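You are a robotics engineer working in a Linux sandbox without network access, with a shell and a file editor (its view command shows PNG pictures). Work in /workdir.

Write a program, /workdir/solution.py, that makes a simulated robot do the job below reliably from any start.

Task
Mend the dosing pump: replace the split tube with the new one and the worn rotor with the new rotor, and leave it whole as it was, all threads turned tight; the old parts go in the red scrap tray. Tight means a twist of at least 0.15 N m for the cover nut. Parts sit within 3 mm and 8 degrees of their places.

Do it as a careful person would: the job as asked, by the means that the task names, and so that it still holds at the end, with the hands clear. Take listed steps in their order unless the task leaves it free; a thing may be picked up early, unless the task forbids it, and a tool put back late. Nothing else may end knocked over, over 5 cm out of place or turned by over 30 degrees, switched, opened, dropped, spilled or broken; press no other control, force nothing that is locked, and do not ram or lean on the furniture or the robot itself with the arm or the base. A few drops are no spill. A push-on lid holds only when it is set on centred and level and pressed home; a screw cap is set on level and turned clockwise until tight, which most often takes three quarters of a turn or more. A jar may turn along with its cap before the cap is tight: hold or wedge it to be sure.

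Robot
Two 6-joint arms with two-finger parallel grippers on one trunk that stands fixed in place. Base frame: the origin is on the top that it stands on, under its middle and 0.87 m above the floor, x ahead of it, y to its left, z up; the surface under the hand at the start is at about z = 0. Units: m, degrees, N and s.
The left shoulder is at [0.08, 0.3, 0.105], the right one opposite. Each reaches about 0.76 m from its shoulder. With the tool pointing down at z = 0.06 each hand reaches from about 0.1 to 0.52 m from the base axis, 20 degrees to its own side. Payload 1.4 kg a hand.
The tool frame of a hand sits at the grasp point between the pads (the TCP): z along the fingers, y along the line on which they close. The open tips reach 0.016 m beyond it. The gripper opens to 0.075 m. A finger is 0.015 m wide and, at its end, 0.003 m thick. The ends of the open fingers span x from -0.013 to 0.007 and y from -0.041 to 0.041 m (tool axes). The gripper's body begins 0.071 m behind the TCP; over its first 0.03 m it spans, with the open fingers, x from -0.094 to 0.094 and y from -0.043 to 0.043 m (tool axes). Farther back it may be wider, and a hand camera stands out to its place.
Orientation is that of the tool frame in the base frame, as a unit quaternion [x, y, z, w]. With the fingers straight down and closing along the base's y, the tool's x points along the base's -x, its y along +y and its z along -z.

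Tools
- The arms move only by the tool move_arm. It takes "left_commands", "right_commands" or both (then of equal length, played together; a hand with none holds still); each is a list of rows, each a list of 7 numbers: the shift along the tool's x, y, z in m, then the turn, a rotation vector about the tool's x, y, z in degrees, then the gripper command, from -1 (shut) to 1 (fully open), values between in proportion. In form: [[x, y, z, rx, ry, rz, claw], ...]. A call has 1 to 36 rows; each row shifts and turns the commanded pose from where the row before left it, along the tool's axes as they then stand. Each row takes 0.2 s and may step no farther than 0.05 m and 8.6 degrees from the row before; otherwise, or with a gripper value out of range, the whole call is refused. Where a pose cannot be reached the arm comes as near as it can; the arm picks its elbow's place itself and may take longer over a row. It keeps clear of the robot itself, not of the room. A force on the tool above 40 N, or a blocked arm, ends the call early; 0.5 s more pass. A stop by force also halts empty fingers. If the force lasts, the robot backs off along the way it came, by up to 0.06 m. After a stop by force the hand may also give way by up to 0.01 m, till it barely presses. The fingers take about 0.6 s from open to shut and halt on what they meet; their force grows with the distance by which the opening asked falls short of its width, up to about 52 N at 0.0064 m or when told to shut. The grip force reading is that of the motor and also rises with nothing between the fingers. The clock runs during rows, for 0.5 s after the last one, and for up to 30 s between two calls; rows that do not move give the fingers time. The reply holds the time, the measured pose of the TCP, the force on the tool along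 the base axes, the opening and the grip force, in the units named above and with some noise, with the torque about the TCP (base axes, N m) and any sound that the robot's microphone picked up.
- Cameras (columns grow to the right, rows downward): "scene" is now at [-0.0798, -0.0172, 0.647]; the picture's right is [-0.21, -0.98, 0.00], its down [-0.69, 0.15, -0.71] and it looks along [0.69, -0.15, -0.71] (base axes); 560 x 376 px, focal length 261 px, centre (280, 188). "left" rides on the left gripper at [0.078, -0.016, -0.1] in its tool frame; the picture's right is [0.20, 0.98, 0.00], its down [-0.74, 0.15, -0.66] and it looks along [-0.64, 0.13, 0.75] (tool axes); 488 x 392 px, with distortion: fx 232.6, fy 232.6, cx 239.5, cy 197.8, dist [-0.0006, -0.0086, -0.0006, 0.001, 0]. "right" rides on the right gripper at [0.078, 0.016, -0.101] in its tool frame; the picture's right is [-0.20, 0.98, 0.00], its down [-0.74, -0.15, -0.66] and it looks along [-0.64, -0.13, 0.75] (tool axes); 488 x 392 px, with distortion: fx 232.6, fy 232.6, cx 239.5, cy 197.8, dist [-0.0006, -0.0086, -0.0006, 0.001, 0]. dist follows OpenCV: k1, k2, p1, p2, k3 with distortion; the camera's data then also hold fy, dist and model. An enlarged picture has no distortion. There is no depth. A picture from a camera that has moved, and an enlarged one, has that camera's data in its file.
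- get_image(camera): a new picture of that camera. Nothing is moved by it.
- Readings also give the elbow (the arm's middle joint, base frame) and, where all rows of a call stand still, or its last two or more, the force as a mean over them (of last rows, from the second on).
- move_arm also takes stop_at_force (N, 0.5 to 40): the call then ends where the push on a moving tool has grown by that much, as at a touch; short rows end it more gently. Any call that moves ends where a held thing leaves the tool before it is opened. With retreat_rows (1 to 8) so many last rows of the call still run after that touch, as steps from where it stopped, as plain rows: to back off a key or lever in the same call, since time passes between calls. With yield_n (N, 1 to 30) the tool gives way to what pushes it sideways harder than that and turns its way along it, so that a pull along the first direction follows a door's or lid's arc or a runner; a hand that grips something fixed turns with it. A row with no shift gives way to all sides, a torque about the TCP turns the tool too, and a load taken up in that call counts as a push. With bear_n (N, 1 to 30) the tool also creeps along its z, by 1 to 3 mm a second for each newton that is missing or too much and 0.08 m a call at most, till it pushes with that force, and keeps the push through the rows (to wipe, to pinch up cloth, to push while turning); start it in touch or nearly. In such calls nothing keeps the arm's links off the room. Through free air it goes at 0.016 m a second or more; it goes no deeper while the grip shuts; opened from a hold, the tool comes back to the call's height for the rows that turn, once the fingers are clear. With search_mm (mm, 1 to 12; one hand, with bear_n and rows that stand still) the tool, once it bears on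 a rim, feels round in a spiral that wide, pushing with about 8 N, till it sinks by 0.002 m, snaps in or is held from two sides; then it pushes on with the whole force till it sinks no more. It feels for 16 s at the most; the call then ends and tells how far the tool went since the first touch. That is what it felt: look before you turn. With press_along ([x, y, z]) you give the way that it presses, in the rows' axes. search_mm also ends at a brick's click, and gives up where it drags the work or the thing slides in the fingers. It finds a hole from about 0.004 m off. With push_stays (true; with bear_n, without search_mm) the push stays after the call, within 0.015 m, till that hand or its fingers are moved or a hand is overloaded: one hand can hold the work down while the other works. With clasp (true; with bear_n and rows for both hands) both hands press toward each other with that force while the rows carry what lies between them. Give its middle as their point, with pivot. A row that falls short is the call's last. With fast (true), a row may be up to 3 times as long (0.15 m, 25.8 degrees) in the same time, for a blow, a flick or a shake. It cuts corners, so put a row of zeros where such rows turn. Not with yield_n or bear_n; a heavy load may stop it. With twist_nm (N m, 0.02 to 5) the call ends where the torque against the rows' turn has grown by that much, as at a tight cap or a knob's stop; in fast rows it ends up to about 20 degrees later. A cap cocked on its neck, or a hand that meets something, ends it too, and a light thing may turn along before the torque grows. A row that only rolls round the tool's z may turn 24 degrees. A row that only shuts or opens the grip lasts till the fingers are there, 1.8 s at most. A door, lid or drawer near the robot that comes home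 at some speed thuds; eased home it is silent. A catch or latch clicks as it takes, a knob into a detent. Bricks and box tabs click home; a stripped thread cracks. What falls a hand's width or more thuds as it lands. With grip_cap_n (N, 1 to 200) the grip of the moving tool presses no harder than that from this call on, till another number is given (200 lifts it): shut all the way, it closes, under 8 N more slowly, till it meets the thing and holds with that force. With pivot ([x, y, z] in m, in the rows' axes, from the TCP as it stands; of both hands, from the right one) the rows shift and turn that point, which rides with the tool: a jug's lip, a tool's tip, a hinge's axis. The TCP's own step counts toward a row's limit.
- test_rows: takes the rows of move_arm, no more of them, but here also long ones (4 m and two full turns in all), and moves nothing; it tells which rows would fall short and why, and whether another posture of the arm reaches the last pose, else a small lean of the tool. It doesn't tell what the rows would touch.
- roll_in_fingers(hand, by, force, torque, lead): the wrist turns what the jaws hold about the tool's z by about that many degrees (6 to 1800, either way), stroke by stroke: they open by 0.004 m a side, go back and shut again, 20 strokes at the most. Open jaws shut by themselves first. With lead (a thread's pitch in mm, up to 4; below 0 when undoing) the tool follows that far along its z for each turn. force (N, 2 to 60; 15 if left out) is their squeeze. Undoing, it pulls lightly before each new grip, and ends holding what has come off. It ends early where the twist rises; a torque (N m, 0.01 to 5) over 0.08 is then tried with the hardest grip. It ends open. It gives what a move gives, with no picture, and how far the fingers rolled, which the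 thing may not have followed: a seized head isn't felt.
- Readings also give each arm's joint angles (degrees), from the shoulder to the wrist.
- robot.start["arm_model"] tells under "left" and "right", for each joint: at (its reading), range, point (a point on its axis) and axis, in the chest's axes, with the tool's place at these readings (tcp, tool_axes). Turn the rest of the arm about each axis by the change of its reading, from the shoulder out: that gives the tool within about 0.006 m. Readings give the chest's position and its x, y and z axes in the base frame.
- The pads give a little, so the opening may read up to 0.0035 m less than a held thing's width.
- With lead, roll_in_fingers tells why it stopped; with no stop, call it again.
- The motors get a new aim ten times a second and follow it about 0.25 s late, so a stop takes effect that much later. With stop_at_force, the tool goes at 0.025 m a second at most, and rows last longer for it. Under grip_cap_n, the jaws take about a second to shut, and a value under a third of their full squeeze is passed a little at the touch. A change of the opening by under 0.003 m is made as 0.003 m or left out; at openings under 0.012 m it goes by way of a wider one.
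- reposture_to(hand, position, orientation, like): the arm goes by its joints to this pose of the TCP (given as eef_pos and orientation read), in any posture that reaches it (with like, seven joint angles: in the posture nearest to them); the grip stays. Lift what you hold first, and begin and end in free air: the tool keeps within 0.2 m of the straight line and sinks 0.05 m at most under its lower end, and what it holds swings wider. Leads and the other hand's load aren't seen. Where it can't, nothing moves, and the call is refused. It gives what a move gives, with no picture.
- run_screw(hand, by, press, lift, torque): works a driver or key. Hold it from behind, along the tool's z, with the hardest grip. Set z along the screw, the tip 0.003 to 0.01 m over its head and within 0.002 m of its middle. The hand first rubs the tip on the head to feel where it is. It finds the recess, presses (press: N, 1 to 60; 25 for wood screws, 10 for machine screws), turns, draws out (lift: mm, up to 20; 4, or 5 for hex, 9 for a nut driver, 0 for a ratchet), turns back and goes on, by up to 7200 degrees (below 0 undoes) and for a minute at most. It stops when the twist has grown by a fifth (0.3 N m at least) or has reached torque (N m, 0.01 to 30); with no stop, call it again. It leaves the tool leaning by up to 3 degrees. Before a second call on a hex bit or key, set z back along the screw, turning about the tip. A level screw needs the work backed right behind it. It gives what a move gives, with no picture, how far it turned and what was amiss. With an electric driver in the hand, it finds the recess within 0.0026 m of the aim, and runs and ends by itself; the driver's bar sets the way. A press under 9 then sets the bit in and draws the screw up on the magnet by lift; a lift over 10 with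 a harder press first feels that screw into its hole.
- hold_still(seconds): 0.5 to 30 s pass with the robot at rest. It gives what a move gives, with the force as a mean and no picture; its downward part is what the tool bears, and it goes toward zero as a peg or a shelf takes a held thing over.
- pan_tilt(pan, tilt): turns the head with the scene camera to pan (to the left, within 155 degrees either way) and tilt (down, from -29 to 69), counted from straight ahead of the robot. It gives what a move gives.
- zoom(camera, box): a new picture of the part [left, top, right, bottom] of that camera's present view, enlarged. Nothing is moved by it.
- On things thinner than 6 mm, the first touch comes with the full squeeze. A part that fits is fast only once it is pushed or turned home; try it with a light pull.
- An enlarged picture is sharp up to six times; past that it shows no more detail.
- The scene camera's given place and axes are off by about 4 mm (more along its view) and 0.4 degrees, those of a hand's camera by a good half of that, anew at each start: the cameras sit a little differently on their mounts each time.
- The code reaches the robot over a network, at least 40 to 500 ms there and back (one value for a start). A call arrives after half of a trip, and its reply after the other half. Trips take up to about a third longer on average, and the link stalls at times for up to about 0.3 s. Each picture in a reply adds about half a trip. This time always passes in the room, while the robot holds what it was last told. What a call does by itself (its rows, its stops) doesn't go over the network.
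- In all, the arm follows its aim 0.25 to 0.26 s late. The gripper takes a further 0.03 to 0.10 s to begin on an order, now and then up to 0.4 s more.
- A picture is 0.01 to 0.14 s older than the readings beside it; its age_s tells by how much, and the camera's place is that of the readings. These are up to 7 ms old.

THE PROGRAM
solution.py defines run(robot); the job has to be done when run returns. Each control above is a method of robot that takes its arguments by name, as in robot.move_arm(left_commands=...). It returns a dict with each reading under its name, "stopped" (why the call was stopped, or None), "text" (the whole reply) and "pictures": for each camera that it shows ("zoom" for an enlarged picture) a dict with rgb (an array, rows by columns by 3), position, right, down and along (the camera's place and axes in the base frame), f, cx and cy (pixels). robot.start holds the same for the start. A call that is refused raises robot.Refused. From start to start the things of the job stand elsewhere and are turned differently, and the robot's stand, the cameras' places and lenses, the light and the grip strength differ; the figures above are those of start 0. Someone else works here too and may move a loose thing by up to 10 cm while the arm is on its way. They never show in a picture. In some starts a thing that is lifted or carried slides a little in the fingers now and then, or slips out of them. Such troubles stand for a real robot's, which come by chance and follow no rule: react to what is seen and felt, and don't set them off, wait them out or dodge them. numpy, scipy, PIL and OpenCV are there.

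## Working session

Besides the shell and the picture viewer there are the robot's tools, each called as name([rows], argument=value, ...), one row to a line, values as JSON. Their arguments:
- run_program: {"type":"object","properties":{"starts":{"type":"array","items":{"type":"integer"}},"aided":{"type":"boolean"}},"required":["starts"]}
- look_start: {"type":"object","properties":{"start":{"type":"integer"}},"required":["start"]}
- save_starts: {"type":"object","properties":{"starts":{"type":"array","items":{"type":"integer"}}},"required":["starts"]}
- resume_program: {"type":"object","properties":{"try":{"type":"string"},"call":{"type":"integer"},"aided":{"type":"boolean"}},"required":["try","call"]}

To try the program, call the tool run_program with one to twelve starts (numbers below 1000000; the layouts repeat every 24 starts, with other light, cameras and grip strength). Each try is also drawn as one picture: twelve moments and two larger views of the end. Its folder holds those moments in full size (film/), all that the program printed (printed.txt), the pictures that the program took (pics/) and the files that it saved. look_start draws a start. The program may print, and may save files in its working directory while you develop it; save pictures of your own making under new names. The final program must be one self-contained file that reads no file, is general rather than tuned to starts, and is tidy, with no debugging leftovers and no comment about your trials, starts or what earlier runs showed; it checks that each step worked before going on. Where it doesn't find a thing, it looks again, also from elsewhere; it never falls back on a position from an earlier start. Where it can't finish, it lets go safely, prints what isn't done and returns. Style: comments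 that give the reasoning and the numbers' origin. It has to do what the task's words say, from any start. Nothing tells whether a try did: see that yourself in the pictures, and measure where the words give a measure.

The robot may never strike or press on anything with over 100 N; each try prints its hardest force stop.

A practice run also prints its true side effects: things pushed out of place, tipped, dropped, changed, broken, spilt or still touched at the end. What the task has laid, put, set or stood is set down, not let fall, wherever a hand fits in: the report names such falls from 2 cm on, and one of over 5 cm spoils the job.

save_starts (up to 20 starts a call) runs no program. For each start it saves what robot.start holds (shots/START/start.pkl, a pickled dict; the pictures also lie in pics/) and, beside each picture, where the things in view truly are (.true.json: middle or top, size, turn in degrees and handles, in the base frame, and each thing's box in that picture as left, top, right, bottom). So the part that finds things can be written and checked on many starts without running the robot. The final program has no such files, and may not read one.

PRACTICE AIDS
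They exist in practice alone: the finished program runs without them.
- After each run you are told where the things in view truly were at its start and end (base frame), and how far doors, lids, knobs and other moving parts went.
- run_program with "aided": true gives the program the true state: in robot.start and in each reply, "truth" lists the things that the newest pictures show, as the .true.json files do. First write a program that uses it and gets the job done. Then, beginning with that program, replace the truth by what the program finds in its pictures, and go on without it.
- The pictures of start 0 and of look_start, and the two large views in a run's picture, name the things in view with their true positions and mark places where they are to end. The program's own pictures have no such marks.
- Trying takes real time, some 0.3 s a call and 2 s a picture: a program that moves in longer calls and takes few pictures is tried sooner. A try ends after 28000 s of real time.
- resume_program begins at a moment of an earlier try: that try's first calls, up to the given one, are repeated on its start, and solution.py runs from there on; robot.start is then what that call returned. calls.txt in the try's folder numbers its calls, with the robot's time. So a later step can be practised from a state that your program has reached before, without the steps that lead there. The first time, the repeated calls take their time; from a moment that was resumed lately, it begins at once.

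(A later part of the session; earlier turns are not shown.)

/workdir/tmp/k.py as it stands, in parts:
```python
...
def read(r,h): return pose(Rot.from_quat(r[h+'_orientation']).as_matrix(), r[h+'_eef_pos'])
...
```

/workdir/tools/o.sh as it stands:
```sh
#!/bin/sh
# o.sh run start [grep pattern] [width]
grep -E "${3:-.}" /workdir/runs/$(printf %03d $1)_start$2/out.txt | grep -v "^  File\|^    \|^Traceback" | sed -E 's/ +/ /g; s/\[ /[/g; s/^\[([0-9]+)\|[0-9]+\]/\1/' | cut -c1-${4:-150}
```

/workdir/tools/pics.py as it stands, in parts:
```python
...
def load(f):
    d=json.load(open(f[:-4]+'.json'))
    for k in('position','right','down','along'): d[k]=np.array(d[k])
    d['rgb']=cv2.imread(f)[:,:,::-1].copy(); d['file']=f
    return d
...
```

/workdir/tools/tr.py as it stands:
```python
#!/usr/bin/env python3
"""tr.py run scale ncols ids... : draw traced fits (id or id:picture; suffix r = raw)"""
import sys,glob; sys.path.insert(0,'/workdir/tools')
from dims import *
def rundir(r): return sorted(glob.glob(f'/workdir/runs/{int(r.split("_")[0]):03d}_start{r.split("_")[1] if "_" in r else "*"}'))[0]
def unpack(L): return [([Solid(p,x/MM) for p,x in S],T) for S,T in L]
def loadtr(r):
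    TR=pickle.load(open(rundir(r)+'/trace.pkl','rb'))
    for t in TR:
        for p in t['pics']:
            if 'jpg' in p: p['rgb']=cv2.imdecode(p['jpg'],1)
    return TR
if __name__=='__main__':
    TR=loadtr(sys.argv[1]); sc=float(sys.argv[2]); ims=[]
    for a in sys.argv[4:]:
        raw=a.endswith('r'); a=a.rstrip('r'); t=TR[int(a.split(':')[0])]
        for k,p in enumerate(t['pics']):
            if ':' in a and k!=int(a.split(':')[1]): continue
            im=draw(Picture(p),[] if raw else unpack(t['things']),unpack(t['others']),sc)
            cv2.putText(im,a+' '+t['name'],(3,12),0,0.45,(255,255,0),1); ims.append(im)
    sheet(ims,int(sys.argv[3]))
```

run_program(starts=[61,68,70,48,49,52], aided=true)

```text
start 61: the program ran to its end; ended at 1240 s after 770 calls; force stops 0; side effects: none; picture: runs/035_start61/film.png
truly, at the start (base frame, m): dosing pump middle [0.398, -0.053, 0.051], turned -94.0 degrees; new tube middle [0.389, 0.175, 0.021], turned 113.0 degrees; new rotor middle [0.386, 0.292, 0.016], turned 158.0 degrees; pump cover middle [0.409, -0.054, 0.069], turned -94.0 degrees; cover nut middle [0.404, -0.054, 0.1], turned -94.0 degrees; split tube middle [0.388, -0.053, 0.063], turned -94.0 degrees; worn rotor middle [0.404, -0.054, 0.058], turned -94.0 degrees; red scrap tray top [0.433, -0.286, 0.004], turned -93.0 degrees; scrap tray middle [0.433, -0.286, 0.016], turned -93.0 degrees; spares tray middle [0.344, 0.215, 0.006], turned -94.0 degrees; pump leaflet middle [0.696, -0.006, 0.133], turned -100.0 degrees
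truly, at the end (base frame, m): dosing pump middle [0.399, -0.053, 0.051], turned -94.0 degrees; new tube middle [0.389, -0.053, 0.063], turned -94.0 degrees; new rotor middle [0.405, -0.053, 0.058], turned 86.0 degrees; pump cover middle [0.41, -0.055, 0.069], turned -94.0 degrees; cover nut middle [0.405, -0.054, 0.1], turned 67.0 degrees; split tube middle [0.403, -0.287, 0.021], turned 83.0 degrees; worn rotor middle [0.493, -0.291, 0.016], turned 83.0 degrees; red scrap tray top [0.433, -0.286, 0.004], turned -93.0 degrees; scrap tray middle [0.433, -0.286, 0.016], turned -93.0 degrees; spares tray middle [0.344, 0.215, 0.006], turned -94.0 degrees
The pump is mended, and the old parts are in the scrap tray.

start 68: the program ran to its end; ended at 890 s after 436 calls; force stops 0; side effects: pump knob on the floor; picture: runs/035_start68/film.png
truly, at the start (base frame, m): dosing pump middle [0.412, -0.061, 0.051], turned -96.0 degrees; new tube middle [0.343, 0.244, 0.021], turned 3.0 degrees; new rotor middle [0.261, 0.202, 0.016], turned -136.0 degrees; pump cover middle [0.423, -0.063, 0.069], turned -96.0 degrees; cover nut middle [0.418, -0.062, 0.1], turned -96.0 degrees; split tube middle [0.402, -0.06, 0.063], turned -96.0 degrees; worn rotor middle [0.418, -0.062, 0.058], turned -96.0 degrees; red scrap tray top [0.355, -0.26, 0.004], turned -83.0 degrees; scrap tray middle [0.355, -0.26, 0.016], turned -83.0 degrees; spares tray middle [0.361, 0.206, 0.006], turned -85.0 degrees; pump leaflet middle [0.69, 0.052, 0.133], turned -99.0 degrees
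truly, at the end (base frame, m): dosing pump middle [0.413, -0.061, 0.051], turned -96.0 degrees; new tube middle [0.343, 0.244, 0.021], turned 3.0 degrees; new rotor middle [0.261, 0.202, 0.016], turned -136.0 degrees; pump cover middle [0.423, -0.062, 0.069], turned -96.0 degrees; split tube middle [0.402, -0.06, 0.063], turned -96.0 degrees; worn rotor middle [0.418, -0.062, 0.058], turned -96.0 degrees; red scrap tray top [0.355, -0.26, 0.004], turned -83.0 degrees; scrap tray middle [0.355, -0.26, 0.016], turned -83.0 degrees; spares tray middle [0.361, 0.206, 0.006], turned -85.0 degrees
Stopped: the cover nut is out of reach. Not done: take the nut off, take the cover off, scrap the worn rotor, scrap the split tube, fit the new tube, fit the new rotor, put the cover on, put the nut on, tighten the nut.

start 70: the program ran to its end; ended at 1233 s after 795 calls; force stops 0; side effects: none; picture: runs/035_start70/film.png
truly, at the start (base frame, m): dosing pump middle [0.303, -0.005, 0.051], turned -122.0 degrees; new tube middle [0.485, 0.319, 0.021], turned -123.0 degrees; new rotor middle [0.335, 0.308, 0.016], turned -95.0 degrees; pump cover middle [0.312, -0.01, 0.069], turned -122.0 degrees; cover nut middle [0.309, -0.008, 0.1], turned -122.0 degrees; split tube middle [0.295, 0.001, 0.063], turned -122.0 degrees; worn rotor middle [0.309, -0.008, 0.058], turned -122.0 degrees; red scrap tray top [0.367, -0.239, 0.004], turned -84.0 degrees; spares tray middle [0.454, 0.265, 0.006], turned -90.0 degrees; scrap tray middle [0.367, -0.239, 0.016], turned -84.0 degrees; pump leaflet middle [0.721, 0.128, 0.133], turned -93.0 degrees
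truly, at the end (base frame, m): dosing pump middle [0.304, -0.005, 0.051], turned -122.0 degrees; new tube middle [0.295, 0.0, 0.063], turned -122.0 degrees; new rotor middle [0.309, -0.008, 0.058], turned 58.0 degrees; pump cover middle [0.312, -0.011, 0.069], turned -122.0 degrees; cover nut middle [0.309, -0.008, 0.1], turned 32.0 degrees; split tube middle [0.336, -0.246, 0.021], turned 93.0 degrees; worn rotor middle [0.426, -0.237, 0.016], turned 94.0 degrees; red scrap tray top [0.365, -0.24, 0.004], turned -84.0 degrees; scrap tray middle [0.365, -0.24, 0.016], turned -84.0 degrees; spares tray middle [0.454, 0.265, 0.006], turned -90.0 degrees
The pump is mended, and the old parts are in the scrap tray.

start 48: the program ran to its end; ended at 1062 s after 716 calls; force stops 0; side effects: none; picture: runs/035_start48/film.png
truly, at the start (base frame, m): dosing pump middle [0.334, -0.061, 0.051], turned -63.0 degrees; new tube middle [0.363, 0.189, 0.021], turned -17.0 degrees; new rotor middle [0.267, 0.274, 0.016], turned -123.0 degrees; pump cover middle [0.344, -0.056, 0.069], turned -63.0 degrees; cover nut middle [0.34, -0.058, 0.1], turned -63.0 degrees; split tube middle [0.325, -0.066, 0.063], turned -63.0 degrees; worn rotor middle [0.34, -0.058, 0.058], turned -63.0 degrees; red scrap tray top [0.435, -0.29, 0.004], turned -107.0 degrees; scrap tray middle [0.435, -0.29, 0.016], turned -107.0 degrees; spares tray middle [0.347, 0.194, 0.006], turned -91.0 degrees; pump leaflet middle [0.772, 0.038, 0.133], turned -103.0 degrees
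truly, at the end (base frame, m): dosing pump middle [0.334, -0.061, 0.051], turned -63.0 degrees; new tube middle [0.325, -0.065, 0.063], turned -63.0 degrees; new rotor middle [0.339, -0.058, 0.058], turned 117.0 degrees; pump cover middle [0.343, -0.056, 0.069], turned -64.0 degrees; cover nut middle [0.339, -0.058, 0.1], turned -156.0 degrees; split tube middle [0.405, -0.284, 0.021], turned 70.0 degrees; worn rotor middle [0.492, -0.311, 0.016], turned 70.0 degrees; red scrap tray top [0.435, -0.291, 0.004], turned -107.0 degrees; scrap tray middle [0.435, -0.291, 0.016], turned -107.0 degrees; spares tray middle [0.347, 0.194, 0.006], turned -91.0 degrees
The pump is mended, and the old parts are in the scrap tray.

start 49: the program ran to its end; ended at 1376 s after 824 calls; force stops 0; side effects: none; picture: runs/035_start49/film.png
truly, at the start (base frame, m): dosing pump middle [0.364, -0.018, 0.051], turned -105.0 degrees; new tube middle [0.391, 0.214, 0.021], turned 144.0 degrees; new rotor middle [0.268, 0.255, 0.016], turned -53.0 degrees; pump cover middle [0.374, -0.02, 0.069], turned -105.0 degrees; cover nut middle [0.37, -0.019, 0.1], turned -105.0 degrees; split tube middle [0.354, -0.015, 0.063], turned -105.0 degrees; worn rotor middle [0.37, -0.019, 0.058], turned -105.0 degrees; red scrap tray top [0.399, -0.257, 0.004], turned -88.0 degrees; scrap tray middle [0.399, -0.257, 0.016], turned -88.0 degrees; spares tray middle [0.381, 0.252, 0.006], turned -97.0 degrees; pump leaflet middle [0.753, 0.066, 0.133], turned -108.0 degrees
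truly, at the end (base frame, m): dosing pump middle [0.364, -0.018, 0.051], turned -105.0 degrees; new tube middle [0.355, -0.015, 0.063], turned -105.0 degrees; new rotor middle [0.37, -0.019, 0.058], turned -105.0 degrees; pump cover middle [0.375, -0.021, 0.069], turned -105.0 degrees; cover nut middle [0.37, -0.019, 0.1], turned -119.0 degrees; split tube middle [0.367, -0.262, 0.021], turned 107.0 degrees; worn rotor middle [0.46, -0.254, 0.016], turned 107.0 degrees; red scrap tray top [0.4, -0.258, 0.004], turned -87.0 degrees; spares tray middle [0.381, 0.252, 0.006], turned -97.0 degrees; scrap tray middle [0.4, -0.258, 0.016], turned -87.0 degrees
The pump is mended, and the old parts are in the scrap tray.

start 52: the program ran to its end; ended at 924 s after 682 calls; force stops 0; side effects: none; picture: runs/035_start52/film.png
truly, at the start (base frame, m): dosing pump middle [0.275, -0.027, 0.051], turned -119.0 degrees; new tube middle [0.376, 0.24, 0.021], turned 33.0 degrees; new rotor middle [0.282, 0.341, 0.016], turned 8.0 degrees; pump cover middle [0.284, -0.033, 0.069], turned -119.0 degrees; cover nut middle [0.28, -0.03, 0.1], turned -119.0 degrees; split tube middle [0.266, -0.022, 0.063], turned -119.0 degrees; worn rotor middle [0.28, -0.03, 0.058], turned -119.0 degrees; red scrap tray top [0.389, -0.263, 0.004], turned -79.0 degrees; scrap tray middle [0.389, -0.263, 0.016], turned -79.0 degrees; spares tray middle [0.31, 0.241, 0.006], turned -81.0 degrees; pump leaflet middle [0.756, -0.059, 0.133], turned -72.0 degrees
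truly, at the end (base frame, m): dosing pump middle [0.276, -0.028, 0.051], turned -119.0 degrees; new tube middle [0.267, -0.023, 0.063], turned -119.0 degrees; new rotor middle [0.281, -0.031, 0.058], turned 61.0 degrees; pump cover middle [0.285, -0.034, 0.069], turned -119.0 degrees; cover nut middle [0.281, -0.031, 0.1], turned 152.0 degrees; split tube middle [0.376, -0.268, 0.021], turned 13.0 degrees; worn rotor middle [0.446, -0.253, 0.016], turned 103.0 degrees; red scrap tray top [0.389, -0.263, 0.004], turned -79.0 degrees; spares tray middle [0.31, 0.241, 0.006], turned -81.0 degrees; scrap tray middle [0.389, -0.263, 0.016], turned -79.0 degrees
The pump is mended, and the old parts are in the scrap tray.
```

```bash
cd /workdir; python3 tools/sum.py 35 14 | cut -c1-170; tools/o.sh 35 68 "plan|MISSED|STEP|CRASH|INJECT|search|seat" 200 | head -40; grep -h " seat " runs/035_*/out.txt | cut -c1-150
```

```text
48 | catches  | low {'sight cover nut': 0.44} | stops 1 cinch 6 0.52
      189 call 116 move_arm STOP
      189 LOST cover nut ([0.257, -0.23, 0.014], 160.0, 90)
      189 MISSED cover nut check_load < carry < set_down < move < lay_by < take_off ([0.257, -0.23, 0.014], 160.0, 90)
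      239 MISSED cover nut sight < set_down < move < set_upright < take_off ([0.252, -0.233, 0.009], 150.0, 0)
      326 call 203 move_arm STOP
      326 LOST pump cover ([0.343, -0.057, 0.069], -63.0, 0)
      326 MISSED pump cover check_load < take < move < lay_by < take_off ([0.343, -0.057, 0.069], -63.0, 0)
      396 call 259 move_arm STOP
      396 LOST worn rotor ([0.339, -0.058, 0.058], -63.0, 0)
      396 MISSED worn rotor check_load < take < move < scrap ([0.339, -0.058, 0.058], -63.0, 0)
      471 call 313 move_arm STOP
      471 LOST split tube ([0.325, -0.067, 0.063], -63.0, 0)
      471 MISSED split tube check_load < take < move < scrap ([0.325, -0.067, 0.063], -63.0, 0)
      555 call 376 move_arm STOP
49 | catches nut>6:12 | low {'sight cover nut': 0.34} | stops 1 cinch 8 0.57
      257 call 157 move_arm STOP
      257 LOST cover nut ([0.294, -0.149, 0.014], 117.0, 90)
      257 MISSED cover nut check_load < carry < set_down < move < lay_by < take_off ([0.294, -0.149, 0.014], 117.0, 90)
      325 MISSED cover nut sight < set_down < move < set_upright < take_off ([0.247, -0.154, 0.009], -150.0, 0)
      434 call 260 move_arm STOP
      434 LOST pump cover ([0.374, -0.021, 0.069], -105.0, 0)
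      434 MISSED pump cover check_load < take < move < lay_by < take_off ([0.374, -0.021, 0.069], -105.0, 0)
      514 call 312 move_arm STOP
      514 LOST worn rotor ([0.37, -0.019, 0.058], -105.0, 0)
      514 MISSED worn rotor check_load < take < move < scrap ([0.37, -0.019, 0.058], -105.0, 0)
      604 call 367 move_arm STOP
      604 LOST split tube ([0.354, -0.016, 0.063], -105.0, 0)
      604 MISSED split tube check_load < take < move < scrap ([0.354, -0.016, 0.063], -105.0, 0)
      via tube
52 | catches rotor>0:7 nut>6:29 | low  | stops 1 cinch 4 0.46
      160 call 103 move_arm STOP
      160 LOST cover nut ([0.237, -0.174, 0.009], 85.0, 0)
      160 MISSED cover nut check_load < carry < set_down < move < lay_by < take_off ([0.237, -0.174, 0.009], 85.0, 0)
      239 call 154 move_arm STOP
      239 LOST pump cover ([0.284, -0.033, 0.069], -119.0, 0)
      239 MISSED pump cover check_load < take < move < lay_by < take_off ([0.284, -0.033, 0.069], -119.0, 0)
      297 call 201 move_arm STOP
      297 LOST worn rotor ([0.281, -0.031, 0.058], -119.0, 0)
      297 MISSED worn rotor check_load < take < move < scrap ([0.281, -0.031, 0.058], -119.0, 0)
      363 call 255 move_arm STOP
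      363 LOST split tube ([0.266, -0.023, 0.063], -119.0, 0)
      363 MISSED split tube check_load < take < move < scrap ([0.266, -0.023, 0.063], -119.0, 0)
      443 call 317 move_arm STOP
      443 LOST new tube ([0.375, 0.24, 0.021], 33.0, 0)
61 | catches rotor>0:4 | low {'sight worn rotor': 0.53} | stops 1 cinch 6 0.51
      187 call 107 move_arm STOP
      187 LOST cover nut ([0.309, -0.158, 0.009], 44.0, 0)
      187 MISSED cover nut check_load < carry < set_down < move < lay_by < take_off ([0.309, -0.158, 0.009], 44.0, 0)
      296 call 169 move_arm STOP
      296 LOST pump cover ([0.409, -0.054, 0.069], -94.0, 0)
      296 MISSED pump cover check_load < take < move < lay_by < take_off ([0.409, -0.054, 0.069], -94.0, 0)
      374 call 226 move_arm STOP
      374 LOST worn rotor ([0.405, -0.054, 0.058], -94.0, 0)
      374 MISSED worn rotor check_load < take < move < scrap ([0.405, -0.054, 0.058], -94.0, 0)
      424 SLID worn rotor -8.6 -0.1 0.8 -0.5 -5.8 -0.2
      465 call 287 move_arm STOP
      465 LOST split tube ([0.388, -0.052, 0.067], -94.0, 5)
      465 MISSED split tube check_load < take < move < scrap ([0.388, -0.052, 0.067], -94.0, 5)
      via tube
68 | catches  | low {'sight cover nut': 0.17} | stops 0 cinch 0 0.00
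      180 call 124 move_arm STOP
      180 LOST cover nut ([0.549, -0.112, 0.009], -134.0, 180)
      180 MISSED cover nut check_load < carry < set_down < move < lay_by < take_off ([0.549, -0.112, 0.009], -134.0, 180)
      223 MISSED None reach_round < move < set_upright < take_off None
      via nut
      316 MISSED cover nut set_upright < take_off ([0.57, -0.206, 0.014], 153.0, 90)
      via nut
      348 MISSED None reach_round < move < set_upright < take_off None
      via nut
      422 MISSED None reach_round < move < set_upright < take_off None
      via nut
      451 MISSED None reach_round < move < set_upright < take_off None
      478 MISSED None reach_round < move < set_upright < take_off None
      via nut
70 | catches  | low {'sight cover nut': 0.0} | stops 1 cinch 5 0.46
      193 call 119 move_arm STOP
      193 LOST cover nut ([0.424, -0.075, 0.009], -39.0, 180)
      193 MISSED cover nut check_load < carry < set_down < move < lay_by < take_off ([0.424, -0.075, 0.009], -39.0, 180)
      232 MISSED cover nut sight < reach_round < move < set_upright < take_off ([0.476, -0.111, 0.009], -38.0, 180)
      285 MISSED cover nut sight < set_down < move < set_upright < take_off ([0.474, -0.102, 0.014], 59.0, 90)
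      via nut
      408 MISSED cover nut set_upright < take_off ([0.472, -0.109, 0.009], 92.0, 0)
      504 call 307 move_arm STOP
      504 LOST pump cover ([0.312, -0.01, 0.069], -122.0, 0)
      504 MISSED pump cover check_load < take < move < lay_by < take_off ([0.312, -0.01, 0.069], -122.0, 0)
      578 call 361 move_arm STOP
      578 LOST worn rotor ([0.309, -0.008, 0.058], -122.0, 0)
      578 MISSED worn rotor check_load < take < move < scrap ([0.309, -0.008, 0.058], -122.0, 0)
      654 call 414 move_arm STOP
0 === STEP 0 look over the bench after call 0
8 #0 search dosing pump 0.54 [2] 0.82 ([0.415, -0.058, 0.049], -96, 0) ([0.412, -0.061, 0.051], -96.0, 0)
8 #1 search scrap tray 0.75 [6] 0.87 ([0.355, -0.254, 0.016], 97, 0) ([0.355, -0.26, 0.016], -83.0, 0)
8 #2 search new tube 0.62 [8] 0.98 ([0.347, 0.245, 0.019], 3, 0) ([0.343, 0.244, 0.021], 3.0, 0)
8 #3 search new rotor 0.58 [7] 0.87 ([0.265, 0.204, 0.014], 44, 0) ([0.261, 0.202, 0.016], -136.0, 0)
8 === STEP 1 take the nut off after call 15
173 plan cover nut right -146 17 16 0.029 [535. -215. 0. -0. -0. -126.1] True
173 INJECT cover nut 3 9
180 MISSED cover nut check_load < carry < set_down < move < lay_by < take_off ([0.549, -0.112, 0.009], -134.0, 180)
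187 #16 search cover nut 0.81 [1, 17, 17, 1] 0.87 ([0.546, -0.108, 0.011], -2, 180) ([0.549, -0.112, 0.009], -134.0, 180)
187 plan cover nut right -252 36 33 0.029 [571.1 -222.8 19.4 111.3 28.1 18.2] True
223 MISSED None reach_round < move < set_upright < take_off None
233 plan cover nut right -216 30 30 0.029 [575.2 -275.1 18.3 -179.5 2.7 2. ] False
278 plan cover nut right -126 42 36 0.029 [570.7 -204.5 19.3 -109.8 32.1 -19.3] True
316 MISSED cover nut set_upright < take_off ([0.57, -0.206, 0.014], 153.0, 90)
325 #30 search cover nut 0.7 [1, 13, 18, 1] 0.85 ([0.566, -0.201, 0.017], 153, 90) ([0.57, -0.206, 0.014], 153.0, 90)
325 plan cover nut right -126 36 36 0.029 [575.5 -249. 14.7 3.7 -125.5 -125.6] False
348 MISSED None reach_round < move < set_upright < take_off None
358 plan cover nut right -108 22 22 0.029 [577.5 -214.9 14.6 31.8 -103.6 -111.2] False
408 plan cover nut right -108 30 45 0.029 [575.2 -208.1 4.9 1.2 -30.5 -173.3] True
422 MISSED None reach_round < move < set_upright < take_off None
433 plan cover nut right 54 37 37 0.029 [577.5 -250. 14.7 33.1 -106.9 -109.5] False
451 MISSED None reach_round < move < set_upright < take_off None
461 plan cover nut right -90 24 42 0.029 [573.6 -258.2 5.5 5.7 30.5 151.7] True
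478 MISSED None reach_round < move < set_upright < take_off None
489 plan cover nut right -108 19 19 0.029 [577.4 -252.5 14.7 32.8 -107.8 -109.7] False
537 plan cover nut right 72 40 32 0.029 [575.3 -288.5 5.6 2.2 -35.7 -173.6] True
563 MISSED cover nut check_load < carry < set_down < move < set_upright < take_off ([1.026, -0.217, -0.778], 16.0, 88)
567 #53 search cover nut 0.33 [1, 18, 18, 1] 0.45 ([0.582, -0.089, 0.017], -10, 90) ([1.136, -0.03, -0.856], -77.0, 90)
567 #54 search cover nut 0.32 [1, 18, 18, 1] 0.32 ([0.41, -0.055, 0.092], 68, 95) ([1.136, -0.03, -0.856], -77.0, 90)
567 #55 search cover nut 0.31 [1, 17, 17, 1] 0.34 ([0.459, -0.104, 0.095], 166, 85) ([1.136, -0.03, -0.856], -77.0, 90)
567 #56 search cover nut 0.29 [1, 18, 18, 1] 0.33 ([0.5, -0.081, 0.017], 60, 90) ([1.136, -0.03, -0.856], -77.0, 90)
567 #57 search cover nut 0.22 [1, 3, 3, 1] 0.48 ([0.605, -0.093, 0.017], -9, 90) ([1.136, -0.03, -0.856], -77.0, 90)
567 #58 search cover nut 0.15 [1, 18, 18, 1] 0.45 ([0.583, -0.067, 0.02], 170, 88) ([1.136, -0.03, -0.856], -77.0, 90)
567 #59 search cover nut 0.14 [1, 6, 6, 1] 0.33 ([0.43, -0.176, 0.017], 17, 90) ([1.136, -0.03, -0.856], -77.0, 90)
567 #60 search cover nut 0.14 [1, 18, 18, 1] 0.46 ([0.383, -0.086, 0.067], 174, 85) ([1.136, -0.03, -0.856], -77.0, 90)
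673 #61 search cover nut 0.42 [1, 18, 18, 1] 1.0 ([0.481, -0.114, 0.068], 132, 90) ([1.136, -0.03, -0.856], -77.0, 90)
685 plan cover nut right -108 21 21 0.029 [576.9 -233.8 14.7 12.7 -120.9 -120.4] False
697 MISSED cover nut sight < reach_round < move < set_upright < take_off ([1.136, -0.03, -0.856], -77.0, 90)
704 #64 search cover nut 0.58 [1, 18, 17, 1] 0.33 ([0.5, -0.08, 0.017], 60, 90) ([1.136, -0.03, -0.856], -77.0, 90)
[332|415] #34 seat pump cover 0.84 [-2.  -3.4 -0.8 -1.1  1.1  0.4] ([0.343, -0.057, 0.069], -63.0, 0)
[404|494] #43 seat worn rotor 0.94 [-1.7 -2.8 -0.4 -0.4  0.7  0.3] ([0.339, -0.058, 0.058], -63.0, 0)
[477|574] #53 seat split tube 0.91 [-0.6 -2.3 -1.2 -0.9  0.7 -0. ] ([0.325, -0.067, 0.063], -63.0, 0)
[442|528] #33 seat pump cover 0.92 [ 1.2 -1.9 -0.9 -0.2 -0.5 -0.3] ([0.374, -0.021, 0.069], -105.0, 0)
[523|613] #42 seat worn rotor 0.9 [ 1.  -2.9  0.3 -0.4  0.   0.1] ([0.37, -0.019, 0.058], -105.0, 0)
[612|705] #52 seat split tube 0.86 [ 1.1 -1.9 -0.5 -0.2 -0.1 -0.1] ([0.354, -0.016, 0.063], -105.0, 0)
[246|323] #24 seat pump cover 0.9 [ 1.7 -1.2 -0.8 -0.3 -1.  -0.5] ([0.284, -0.033, 0.069], -119.0, 0)
[302|385] #33 seat worn rotor 0.92 [ 0.8 -0.9  0.  -0.1  0.2  0.5] ([0.281, -0.031, 0.058], -119.0, 0)
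[371|450] #43 seat split tube 0.91 [ 1.  -0.9 -0.5 -0.2 -0.1  0.3] ([0.266, -0.023, 0.063], -119.0, 0)
[302|368] #23 seat pump cover 0.91 [-0.4 -2.1 -1.1 -0.4  0.3  0.4] ([0.409, -0.054, 0.069], -94.0, 0)
[384|445] #32 seat worn rotor 0.9 [ 0.1 -2.6  0.2 -0.4 -0.1  0.3] ([0.405, -0.054, 0.058], -94.0, 0)
[472|539] #46 seat split tube 0.93 [-0.5 -1.9  0.8 -5.1 -0.2 -0. ] ([0.388, -0.052, 0.067], -94.0, 5)
[510|606] #46 seat pump cover 0.83 [ 3.3 -3.1 -0.3 -2.1 -3.2 -0.2] ([0.312, -0.01, 0.069], -122.0, 0)
[585|693] #55 seat worn rotor 0.91 [ 1.6 -1.6  0.1  0.   0.3  0.1] ([0.309, -0.008, 0.058], -122.0, 0)
[661|762] #65 seat split tube 0.88 [ 1.6 -0.9 -0.3 -0.1  0.  -0.1] ([0.295, 0.0, 0.063], -122.0, 0)
```

```bash
cd /workdir/tools; python3 tr.py 35_68 0.7 4 16 30 50 51 52 61 61r 62; ./o.sh 35 68 . 160 | sed -n '/^187 plan/,/^567/p' | grep -v "shares" | head -90
```

```text
187 plan cover nut right -252 36 33 0.029 [571.1 -222.8 19.4 111.3 28.1 18.2] True
217 #17 look 0.81
217 sight cover nut 0.808 [5.2 3. -1.2 -0.1 -1. -0.1]
221 #18 look 0.8
221 sight cover nut 0.8045 [0.4 2.3 0.7 0.6 -0.2 0.1]
223 MISSED None reach_round < move < set_upright < take_off None
233 plan cover nut right -216 30 30 0.029 [575.2 -275.1 18.3 -179.5 2.7 2. ] False
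244 #19 look 0.79
244 sight cover nut 0.7923 [1.8 -5. -0.3 0.8 -0.2 -0.6]
248 #20 look 0.82
248 sight cover nut 0.8159 [-1.2 0.3 -0.4 0.5 0.4 0.2]
252 #21 look 0.84
252 sight cover nut 0.8431 [0.1 2.1 0. 0.3 0.3 -1.6]
260 lifted cover nut -0.0017 0.0285 ([0.549, -0.113, 0.049], -134.0, 179)
263 #22 look 0.98
263 load cover nut 0.9793 [-0.2 0. -0.2 -0.1 -0. 0. ]
272 #23 look 0.77
272 sight cover nut 0.7654 [0.6 0.1 -0.8 0.1 -1. 0.7]
272 set cover nut [3.7 -0.8 -2.4 0.6 0.2 0.7] ([0.575, -0.271, 0.009], -136.0, 180)
278 plan cover nut right -126 42 36 0.029 [570.7 -204.5 19.3 -109.8 32.1 -19.3] True
285 #24 look 0.88
285 sight cover nut 0.875 [7.5 -5.1 4.5 1.4 3.2 0.7]
290 #25 look 0.89
290 sight cover nut 0.8896 [-1.4 3.1 -0.5 -0.1 1.3 -3.9]
294 #26 look 0.92
294 sight cover nut 0.9157 [-1.7 0.6 0.4 -0.1 -0.2 2.6]
301 lifted cover nut -0.0074 0.0282 ([0.574, -0.272, 0.047], -135.0, 179)
308 #27 look 0.95
308 load cover nut 0.9454 [-0.8 -1.1 -0.4 0.2 -0. -0. ]
316 #28 look 0.26
316 #29 look 0.73
316 sight cover nut 0.7333 [-3.5 -8.9 -13.5 2.6 0.3 -0.4]
316 set cover nut [-1. -19.4 -16.4 3.6 0.4 -1.2] ([0.57, -0.206, 0.014], 153.0, 90)
316 MISSED cover nut set_upright < take_off ([0.57, -0.206, 0.014], 153.0, 90)
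325 #30 search cover nut 0.7 [1, 13, 18, 1] 0.85 ([0.566, -0.201, 0.017], 153, 90) ([0.57, -0.206, 0.014], 153.0, 90)
325 plan cover nut right -126 36 36 0.029 [575.5 -249. 14.7 3.7 -125.5 -125.6] False
339 #31 look 0.9
339 sight cover nut 0.8963 [-8.5 -6.9 2.6 -3.4 0.6 -0.2]
344 #32 look 0.94
344 sight cover nut 0.936 [-1. 1.1 -4.3 -0.7 -0. 0.1]
348 MISSED None reach_round < move < set_upright < take_off None
358 plan cover nut right -108 22 22 0.029 [577.5 -214.9 14.6 31.8 -103.6 -111.2] False
369 #33 look 0.9
369 sight cover nut 0.8962 [0.3 1.9 2.9 0.6 -0. -0.2]
373 #34 look 0.86
373 sight cover nut 0.8645 [0.1 0.5 -1.2 -0.1 -0.1 -0.4]
376 #35 look 0.81
376 sight cover nut 0.8103 [-1.7 -1.6 -3.4 -0.3 -0.3 -0.5]
384 lifted cover nut -0.012 0.0279 ([0.568, -0.216, 0.047], 153.0, 91)
388 #36 look 0.89
388 load cover nut 0.8936 [-0.3 -0.9 -2.5 0.2 -0.5 0. ]
400 #37 look 0.86
400 sight cover nut 0.8615 [-0.9 0.5 2. 1.9 -0.1 0.2]
400 set cover nut [-1. -0. 2. 2. -0.2 -0.3] ([0.568, -0.202, 0.014], -147.0, 90)
408 plan cover nut right -108 30 45 0.029 [575.2 -208.1 4.9 1.2 -30.5 -173.3] True
417 #38 look 0.89
417 sight cover nut 0.887 [-1.7 -2.7 3. 1. -0.2 -0.1]
421 #39 look 0.92
421 sight cover nut 0.9157 [1.7 0.5 -1.3 -0.2 -0. -0.3]
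422 MISSED None reach_round < move < set_upright < take_off None
433 plan cover nut right 54 37 37 0.029 [577.5 -250. 14.7 33.1 -106.9 -109.5] False
444 #40 look 0.86
444 sight cover nut 0.8609 [-4.2 8.1 0. -0.2 0.7 -0.3]
448 #41 look 0.87
448 sight cover nut 0.8681 [1.5 0.1 -3.1 -0.1 0.1 0.1]
451 MISSED None reach_round < move < set_upright < take_off None
461 plan cover nut right -90 24 42 0.029 [573.6 -258.2 5.5 5.7 30.5 151.7] True
471 #42 look 0.93
471 sight cover nut 0.9298 [1.9 -6.6 0.7 0.5 -1.8 -0. ]
475 #43 look 0.96
475 sight cover nut 0.9593 [1.5 -1.7 1.8 0.3 0.2 0. ]
478 MISSED None reach_round < move < set_upright < take_off None
489 plan cover nut right -108 19 19 0.029 [577.4 -252.5 14.7 32.8 -107.8 -109.7] False
501 #44 look 0.9
501 sight cover nut 0.8956 [-2. 1.7 0.7 -0.3 0.4 -0. ]
505 #45 look 0.9
505 sight cover nut 0.9008 [1.3 0.5 -1.8 -0.1 -0. -0.4]
509 #46 look 0.87
509 sight cover nut 0.8703 [0.4 -0.7 -0.3 -0.5 0.1 -0.6]
517 lifted cover nut -0.0151 0.0276 ([0.57, -0.2, 0.042], -147.0, 89)
520 #47 look 0.92
520 load cover nut 0.9152 [-0.5 -1. -1.2 -0.1 0. -0. ]
530 #48 look 0.9
530 sight cover nut 0.9047 [-0.9 0.1 0.2 -0.4 -0.3 0.3]
530 set cover nut [-2.2 -0.2 -1. -0.2 -0.2 -0. ] ([0.57, -0.24, 0.014], -147.0, 90)
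537 plan cover nut right 72 40 32 0.029 [575.3 -288.5 5.6 2.2 -35.7 -173.6] True
545 #49 look 0.73
545 sight cover nut 0.7348 [-8.8 2.7 1.8 -0.5 0.4 -0.1]
548 #50 look 0.75
548 sight cover nut 0.7548 [0.7 -1.5 -0.1 -0.4 0.6 -0.1]
```

View /workdir/tmp/m.png

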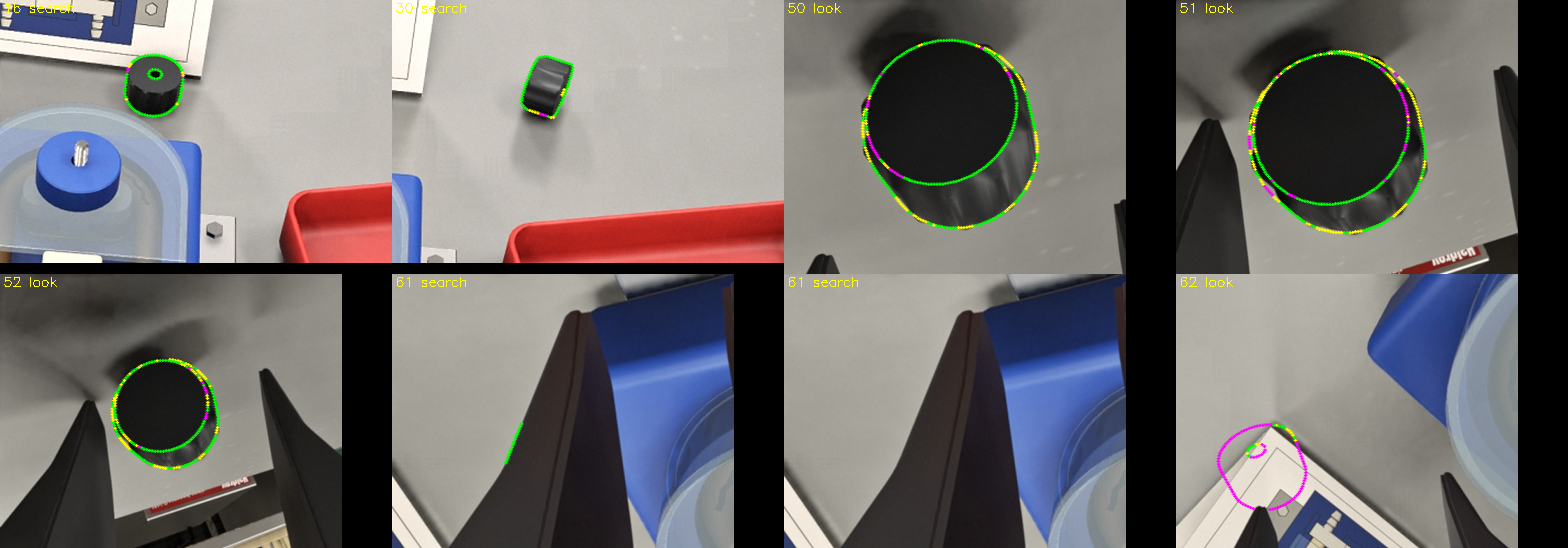

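View /workdir/runs/035_start68/film.png

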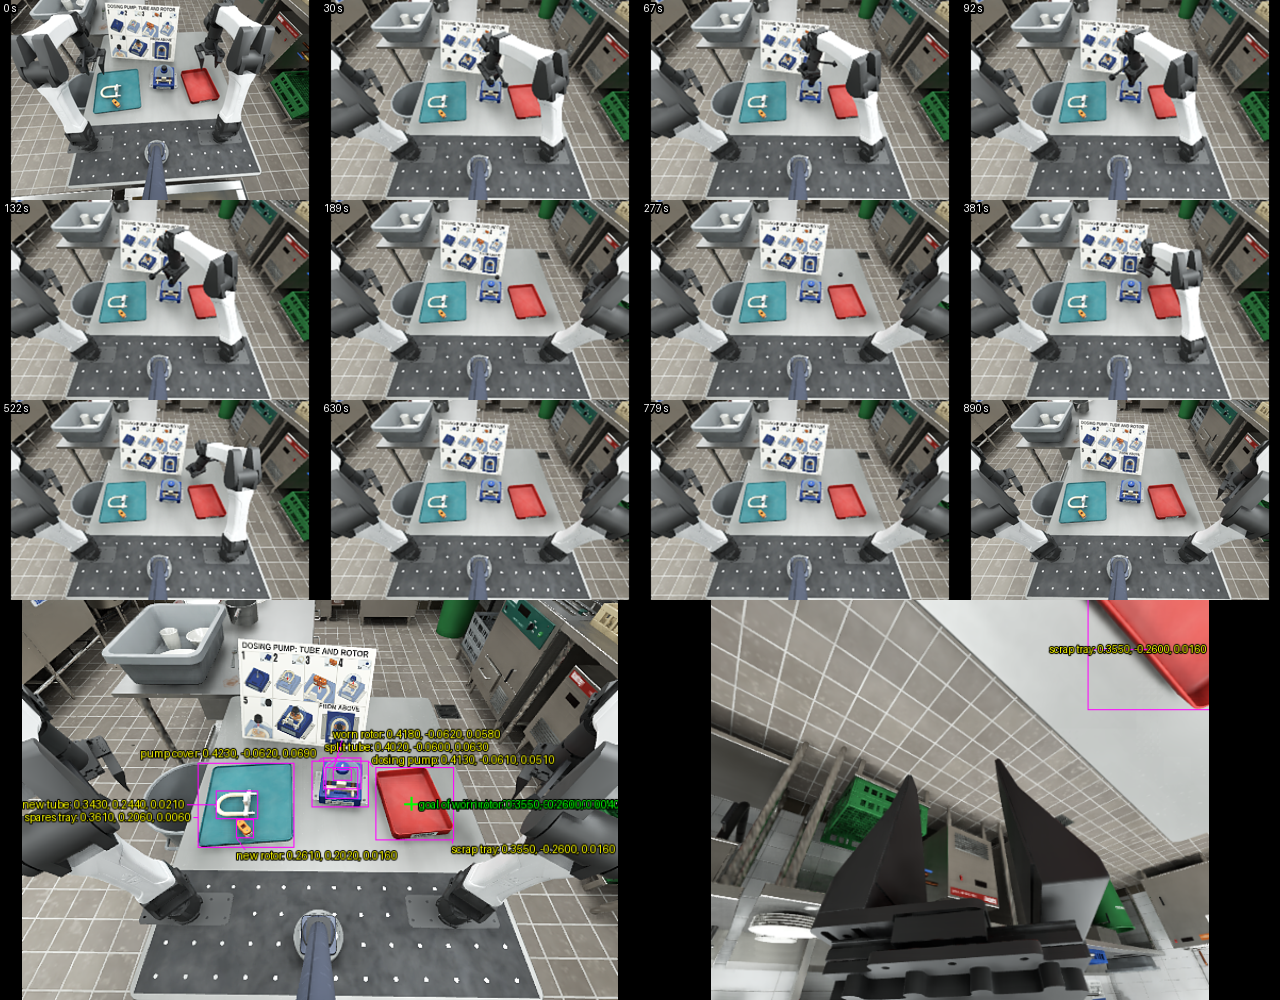

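```bash
cd /workdir/tools; cat > q23.py <<'E'
import pickle,sys,numpy as np,re,glob
from scipy.spatial.transform import Rotation as Ro
np.set_printoptions(precision=1,suppress=True,linewidth=200)
for d in sys.argv[1:]:
    d=glob.glob('/workdir/runs/'+d)[0]
    I=pickle.load(open(d+'/log.pkl','rb')); ts=[int(x) for x in re.findall(r'^\[(\d+)\|\d+\] MISSED None (?:reach_round|set_down|carry)',open(d+'/out.txt').read(),re.M)]
    M=[(n,k,r) for n,k,r in I if n=='move_arm']
    for t in ts:
        i=max(j for j,(n,k,r) in enumerate(M) if r['time']<t+1); print(d[-12:],t)
        for j in range(i-3,i+1):
            n,k,r=M[j]; s='right' if 'right_commands' in k else 'left'; p=M[j-1][2]
            rows=np.array(k[s+'_commands']); R=Ro.from_quat(p[s+'_orientation']).as_matrix()
            print('   ',round(r['time']),'asked',R@rows[:,:3].sum(0)*1000,'went',(np.array(r[s+'_eef_pos'])-p[s+'_eef_pos'])*1000,'F',r[s+'_ft_force'],'at',np.array(r[s+'_eef_pos'])*1000)
E
python3 q23.py 035_start68; cd ..; grep -l -E "MISSED None (reach_round|set_down|carry)" runs/0[23]*/out.txt | tr '\n' ' '
```

```text
/035_start68 223
    221 asked [1.2 0.4 1. ] went [ 0.4 -0.5  0.2] F [-1.6, 0.1, -0.3] at [ 543.8 -116.4   44.1]
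    222 asked [0.8 0.9 0.8] went [-0.1  1.   0.3] F [-2.6, 0.4, -0.7] at [ 543.7 -115.4   44.4]
    223 asked [  1.2  -2.4 -16.8] went [ 7.3  0.3 -5.4] F [0.5, 0.3, 1.2] at [ 551.  -115.1   39. ]
    224 asked [ -6.1  -2.7 -11.4] went [-3.1 -1.6 -7.2] F [-0.6, -0.3, 0.0] at [ 547.9 -116.7   31.8]
/035_start68 348
    346 asked [ 14.9 -10.8 -22.7] went [ 14.   -9.4 -18.2] F [-1.9, -0.4, -0.1] at [ 563.9 -201.8   29.9]
    347 asked [ 0.9 -1.3 -4.5] went [ 0.5 -0.4 -0.1] F [-2.0, 2.2, 4.6] at [ 564.4 -202.2   29.8]
    348 asked [ 0.4 -0.9 -4.4] went [ 0.1  0.  -0.3] F [-2.9, 2.2, 5.2] at [ 564.5 -202.2   29.5]
    348 asked [ 0.3 -0.9 -4.1] went [-0.1 -0.2  0. ] F [-2.4, 2.5, 6.5] at [ 564.4 -202.4   29.5]
/035_start68 422
    420 asked [ 1.  -0.2  0.2] went [-0.2 -0.7 -0.2] F [-0.5, 0.0, 0.1] at [ 553.3 -203.3   50.8]
    420 asked [1.2 0.5 0.4] went [ 0.2 -0.1 -0.2] F [-1.1, -0.3, -0.3] at [ 553.5 -203.4   50.6]
    421 asked [1.  0.6 0.6] went [1.4 0.8 1.8] F [-0.8, -1.3, -0.3] at [ 554.9 -202.6   52.4]
    423 asked [  6.    2.5 -26.6] went [ 1.2  1.3 -3.1] F [-7.8, -5.4, 9.8] at [ 556.1 -201.3   49.3]
/035_start68 451
    448 asked [-1.9 -0.4  0.6] went [-1.9 -0.1 -0.5] F [0.4, -0.3, 0.5] at [ 548.8 -211.8   58.3]
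    450 asked [ 15.9   6.2 -23.5] went [ 15.5   3.7 -17.6] F [-3.2, -1.4, 1.2] at [ 564.3 -208.1   40.7]
    451 asked [ 0.4  2.5 -5.9] went [ 0.   0.3 -0.4] F [-1.6, -2.8, 5.5] at [ 564.3 -207.8   40.3]
    452 asked [ 0.4  2.2 -5.5] went [ 0.   0.2 -0.5] F [-3.2, -3.2, 6.1] at [ 564.3 -207.6   39.8]
/035_start68 478
    475 asked [-0.3 -0.8  0.1] went [-1.5 -0.8 -1.6] F [1.0, 0.2, 0.9] at [ 563.6 -200.5   51.8]
    477 asked [ -0.9   1.  -26.9] went [  2.8  -0.9 -21. ] F [3.3, 0.8, 3.2] at [ 566.4 -201.4   30.8]
    478 asked [-3.6  1.9 -5.9] went [ 0.3  0.4 -0.6] F [2.5, -1.8, 3.1] at [ 566.7 -201.    30.2]
    479 asked [-3.9  1.5 -5.3] went [-0.5 -0.1  0.5] F [4.7, -1.1, 5.4] at [ 566.2 -201.1   30.7]
runs/021_start48/out.txt runs/023_start74/out.txt runs/023_start76/out.txt runs/023_start83/out.txt runs/024_start100/out.txt runs/024_start106/out.txt runs/026_start106/out.txt runs/026_start107/out.txt runs/026_start97/out.txt runs/026_start98/out.txt runs/026_start99/out.txt runs/027_start121/out.txt runs/027_start129/out.txt runs/032_start43/out.txt runs/032_start44/out.txt runs/032_start46/out.txt runs/033_start169/out.txt runs/033_start178/out.txt runs/033_start187/out.txt runs/033_start189/out.txt runs/033_start191/out.txt runs/034_start60/out.txt runs/034_start62/out.txt runs/034_start67/out.txt runs/034_start68/out.txt runs/035_start68/out.txt 
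```

```bash
cd /workdir/tools; python3 q23.py 032_start43 032_start44 032_start46 027_start121 027_start129 034_start60 034_start62 034_start67 | cut -c1-150; for s in 43 44 46; do ./o.sh 32 $s "plan|MISSED" 130 | grep -B1 -A1 "MISSED None"; done
```

```text
/032_start43 576
    572 asked [0. 0. 0.] went [0.2 0.1 0. ] F [-0.4, -0.3, -1.1] at [259.7  22.5 151.9]
    575 asked [-2.9 -6.4 -1.1] went [ 4.4  9.  -0.8] F [-2.1, -2.4, -1.8] at [264.1  31.5 151.1]
    576 asked [-5.5 -7.2  1. ] went [-0.7  0.5 -0.5] F [0.1, 0.8, -0.2] at [263.4  32.  150.6]
    576 asked [-4.8 -7.7  1.5] went [-3.  -3.7 -4. ] F [1.2, 3.0, 0.9] at [260.4  28.3 146.6]
/032_start44 366
    362 asked [0. 0. 0.] went [ 0.   0.1 -0.5] F [-0.1, 0.7, -0.7] at [407.4 -61.1 158.1]
    365 asked [ 56.2 281.  -83.9] went [-55.1 270.1 -77.8] F [0.3, -0.7, 1.8] at [352.3 209.   80.3]
    366 asked [-2.5  1.2 -2.2] went [-4.2  2.3 -6.4] F [1.6, -0.4, 0.3] at [348.1 211.3  73.9]
    367 asked [ 1.7 -1.1  4.2] went [ 1.5 -0.3  4.8] F [-0.9, -0.3, 0.0] at [349.6 211.   78.7]
/032_start46 317
    310 asked [ 0.4  0.2 -3.3] went [ 0.5 -0.4 -3.9] F [0.6, -2.3, 0.9] at [307.7  -8.1 155. ]
    312 asked [0. 0. 0.] went [ 0.1 -0.2 -0.5] F [0.2, -0.6, 0.6] at [307.8  -8.3 154.5]
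    316 asked [354.5 108.7 -46.3] went [145.8 336.  -69.7] F [1.3, -0.8, 0.3] at [453.6 327.7  84.8]
    317 asked [0.9 0.1 2.9] went [ 0.5 -0.4  2.2] F [-0.2, 0.8, 0.4] at [454.1 327.3  87. ]
027_start121 269
    266 asked [5.8 2.  5.2] went [2.  1.  1.1] F [2.1, 0.9, -0.3] at [528.4 -84.3  85.4]
    268 asked [3.8 1.  4.1] went [ 6.7  2.3 14.3] F [-0.8, -1.0, -1.7] at [535.1 -82.   99.7]
    268 asked [ -2.9  -1.3 -10.2] went [ -9.5  -4.3 -24.6] F [-0.4, -0.7, -0.5] at [525.6 -86.3  75.1]
    270 asked [ 6.7  3.  14.3] went [ 1.   0.4 -0.5] F [0.7, -0.3, -1.1] at [526.6 -85.9  74.6]
027_start129 446
    441 asked [0. 0. 0.] went [0.2 0.8 1.7] F [-0.7, 0.8, 0.3] at [235.8   7.4 139.9]
    445 asked [ 174.5 -114.1  -58. ] went [215.6  30.4 -40.9] F [-4.2, 2.3, -1.3] at [451.4  37.8  99. ]
    446 asked [ 0.3  2.6 -4.3] went [ 0.7  3.2 -8.1] F [3.3, -2.7, 1.1] at [452.1  41.   90.9]
    447 asked [-0.4 -0.6  3.8] went [0.  0.6 3.5] F [4.3, -1.5, -0.6] at [452.1  41.6  94.4]
/034_start60 772
    768 asked [492.  337.7  11.1] went [-94.3 524.9  23.7] F [2.0, 1.8, 0.6] at [249.5 466.4 163.3]
    769 asked [0. 0. 0.] went [ 0.  -0.1  0. ] F [0.2, 0.2, 0.3] at [ 249.3 -457.5  160.8]
    771 asked [-10.1 176.6 -84.1] went [-31.  181.6 -65.8] F [0.3, -0.4, 1.2] at [ 218.3 -275.9   95. ]
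    772 asked [ 1.6  2.5 -0.6] went [ 0.4  2.8 -2. ] F [0.1, 0.3, 0.5] at [ 218.7 -273.1   93. ]
/034_start62 506
    498 asked [0. 0. 0.] went [ 0.1 -1.8  0.1] F [-1.4, 0.8, -0.1] at [239.6  15.4  83.8]
    500 asked [ 0.2 -0.7 66.5] went [-0.4 -0.1 66.3] F [-0.3, 1.1, -0.6] at [239.2  15.3 150.1]
    504 asked [0. 0. 0.] went [0.4 0.2 0. ] F [0.3, 0.7, -0.4] at [239.6  15.5 150.1]
    507 asked [101.6 203.8 -80.3] went [ 66.8 220.  -68.7] F [0.4, -0.2, 0.7] at [306.4 235.5  81.4]
/034_start67 937
    931 asked [0. 0. 0.] went [-0.1  0.   0. ] F [0.6, 0.9, 0.9] at [ 244.8 -455.1  166.6]
    936 asked [420.5 319.  -92.3] went [122.  459.7 -65.3] F [-0.6, -0.3, 0.3] at [366.8   4.6 101.3]
    936 asked [ 3.4 -0.4  2.7] went [8.7 5.7 5.6] F [-3.6, -3.0, -1.6] at [375.5  10.3 106.9]
    937 asked [-5.3 -6.1 -2.9] went [-0.7 -1.6 -5.9] F [-4.0, -3.4, -1.5] at [374.8   8.7 101. ]
/034_start67 947
    944 asked [ 1.5  2.2 -1.4] went [-1.4 -2.1 -2.1] F [-0.3, 0.6, -0.6] at [370.9  -1.9 103.2]
    945 asked [2.9 4.3 0.7] went [5.2 5.4 2. ] F [-2.9, -1.4, -2.2] at [376.1   3.5 105.2]
    946 asked [-2.3 -1.1 -1.3] went [-1.3 -1.3 -2. ] F [-2.0, -0.5, -0.9] at [374.8   2.2 103.2]
    948 asked [ -1.7  -4.2 -21.7] went [-17.  -16.5 -21.3] F [1.0, 1.8, 0.6] at [357.8 -14.3  81.9]
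/034_start67 1136
    1132 asked [0.6 0.6 3.7] went [1.7 0.7 2.9] F [0.4, 0.1, -0.8] at [258.4  23.7 148.7]
    1134 asked [ -0.6  -3.4 -10.1] went [-6.  -8.2 -5.7] F [2.7, 3.5, 1.7] at [252.4  15.5 143. ]
    1135 asked [ 5.4  4.8 -4.4] went [ 2.9  0.  -3.9] F [-0.6, -1.3, -0.4] at [255.3  15.5 139.1]
    1136 asked [ 2.5  4.8 -0.5] went [ 2.3  3.7 -0.1] F [-1.9, -4.5, -0.9] at [257.6  19.2 139. ]
517 plan cover nut right -54 2 0 0.029 [268.4 2.8 89.6 -0. -0.1 -6.8] True
576 MISSED None reach_round < reach_nut None
347 plan new tube left 0 24 24 0.011 [407.1 -60.8 46.2 0.3 0.2 -95.2] True
366 MISSED None reach_round < move < put_in None
370 plan new tube left 0 24 24 0.011 [407.1 -60.8 46.2 0.3 0.2 -95.2] True
298 plan new tube left -180 0 0 0.011 [307.7 -7.5 45.4 -0.1 -0. -122.1] True
317 MISSED None reach_round < move < put_in None
320 plan new tube left -180 1 0 0.011 [307.7 -7.5 45.4 -0.1 -0. -122.1] True
```

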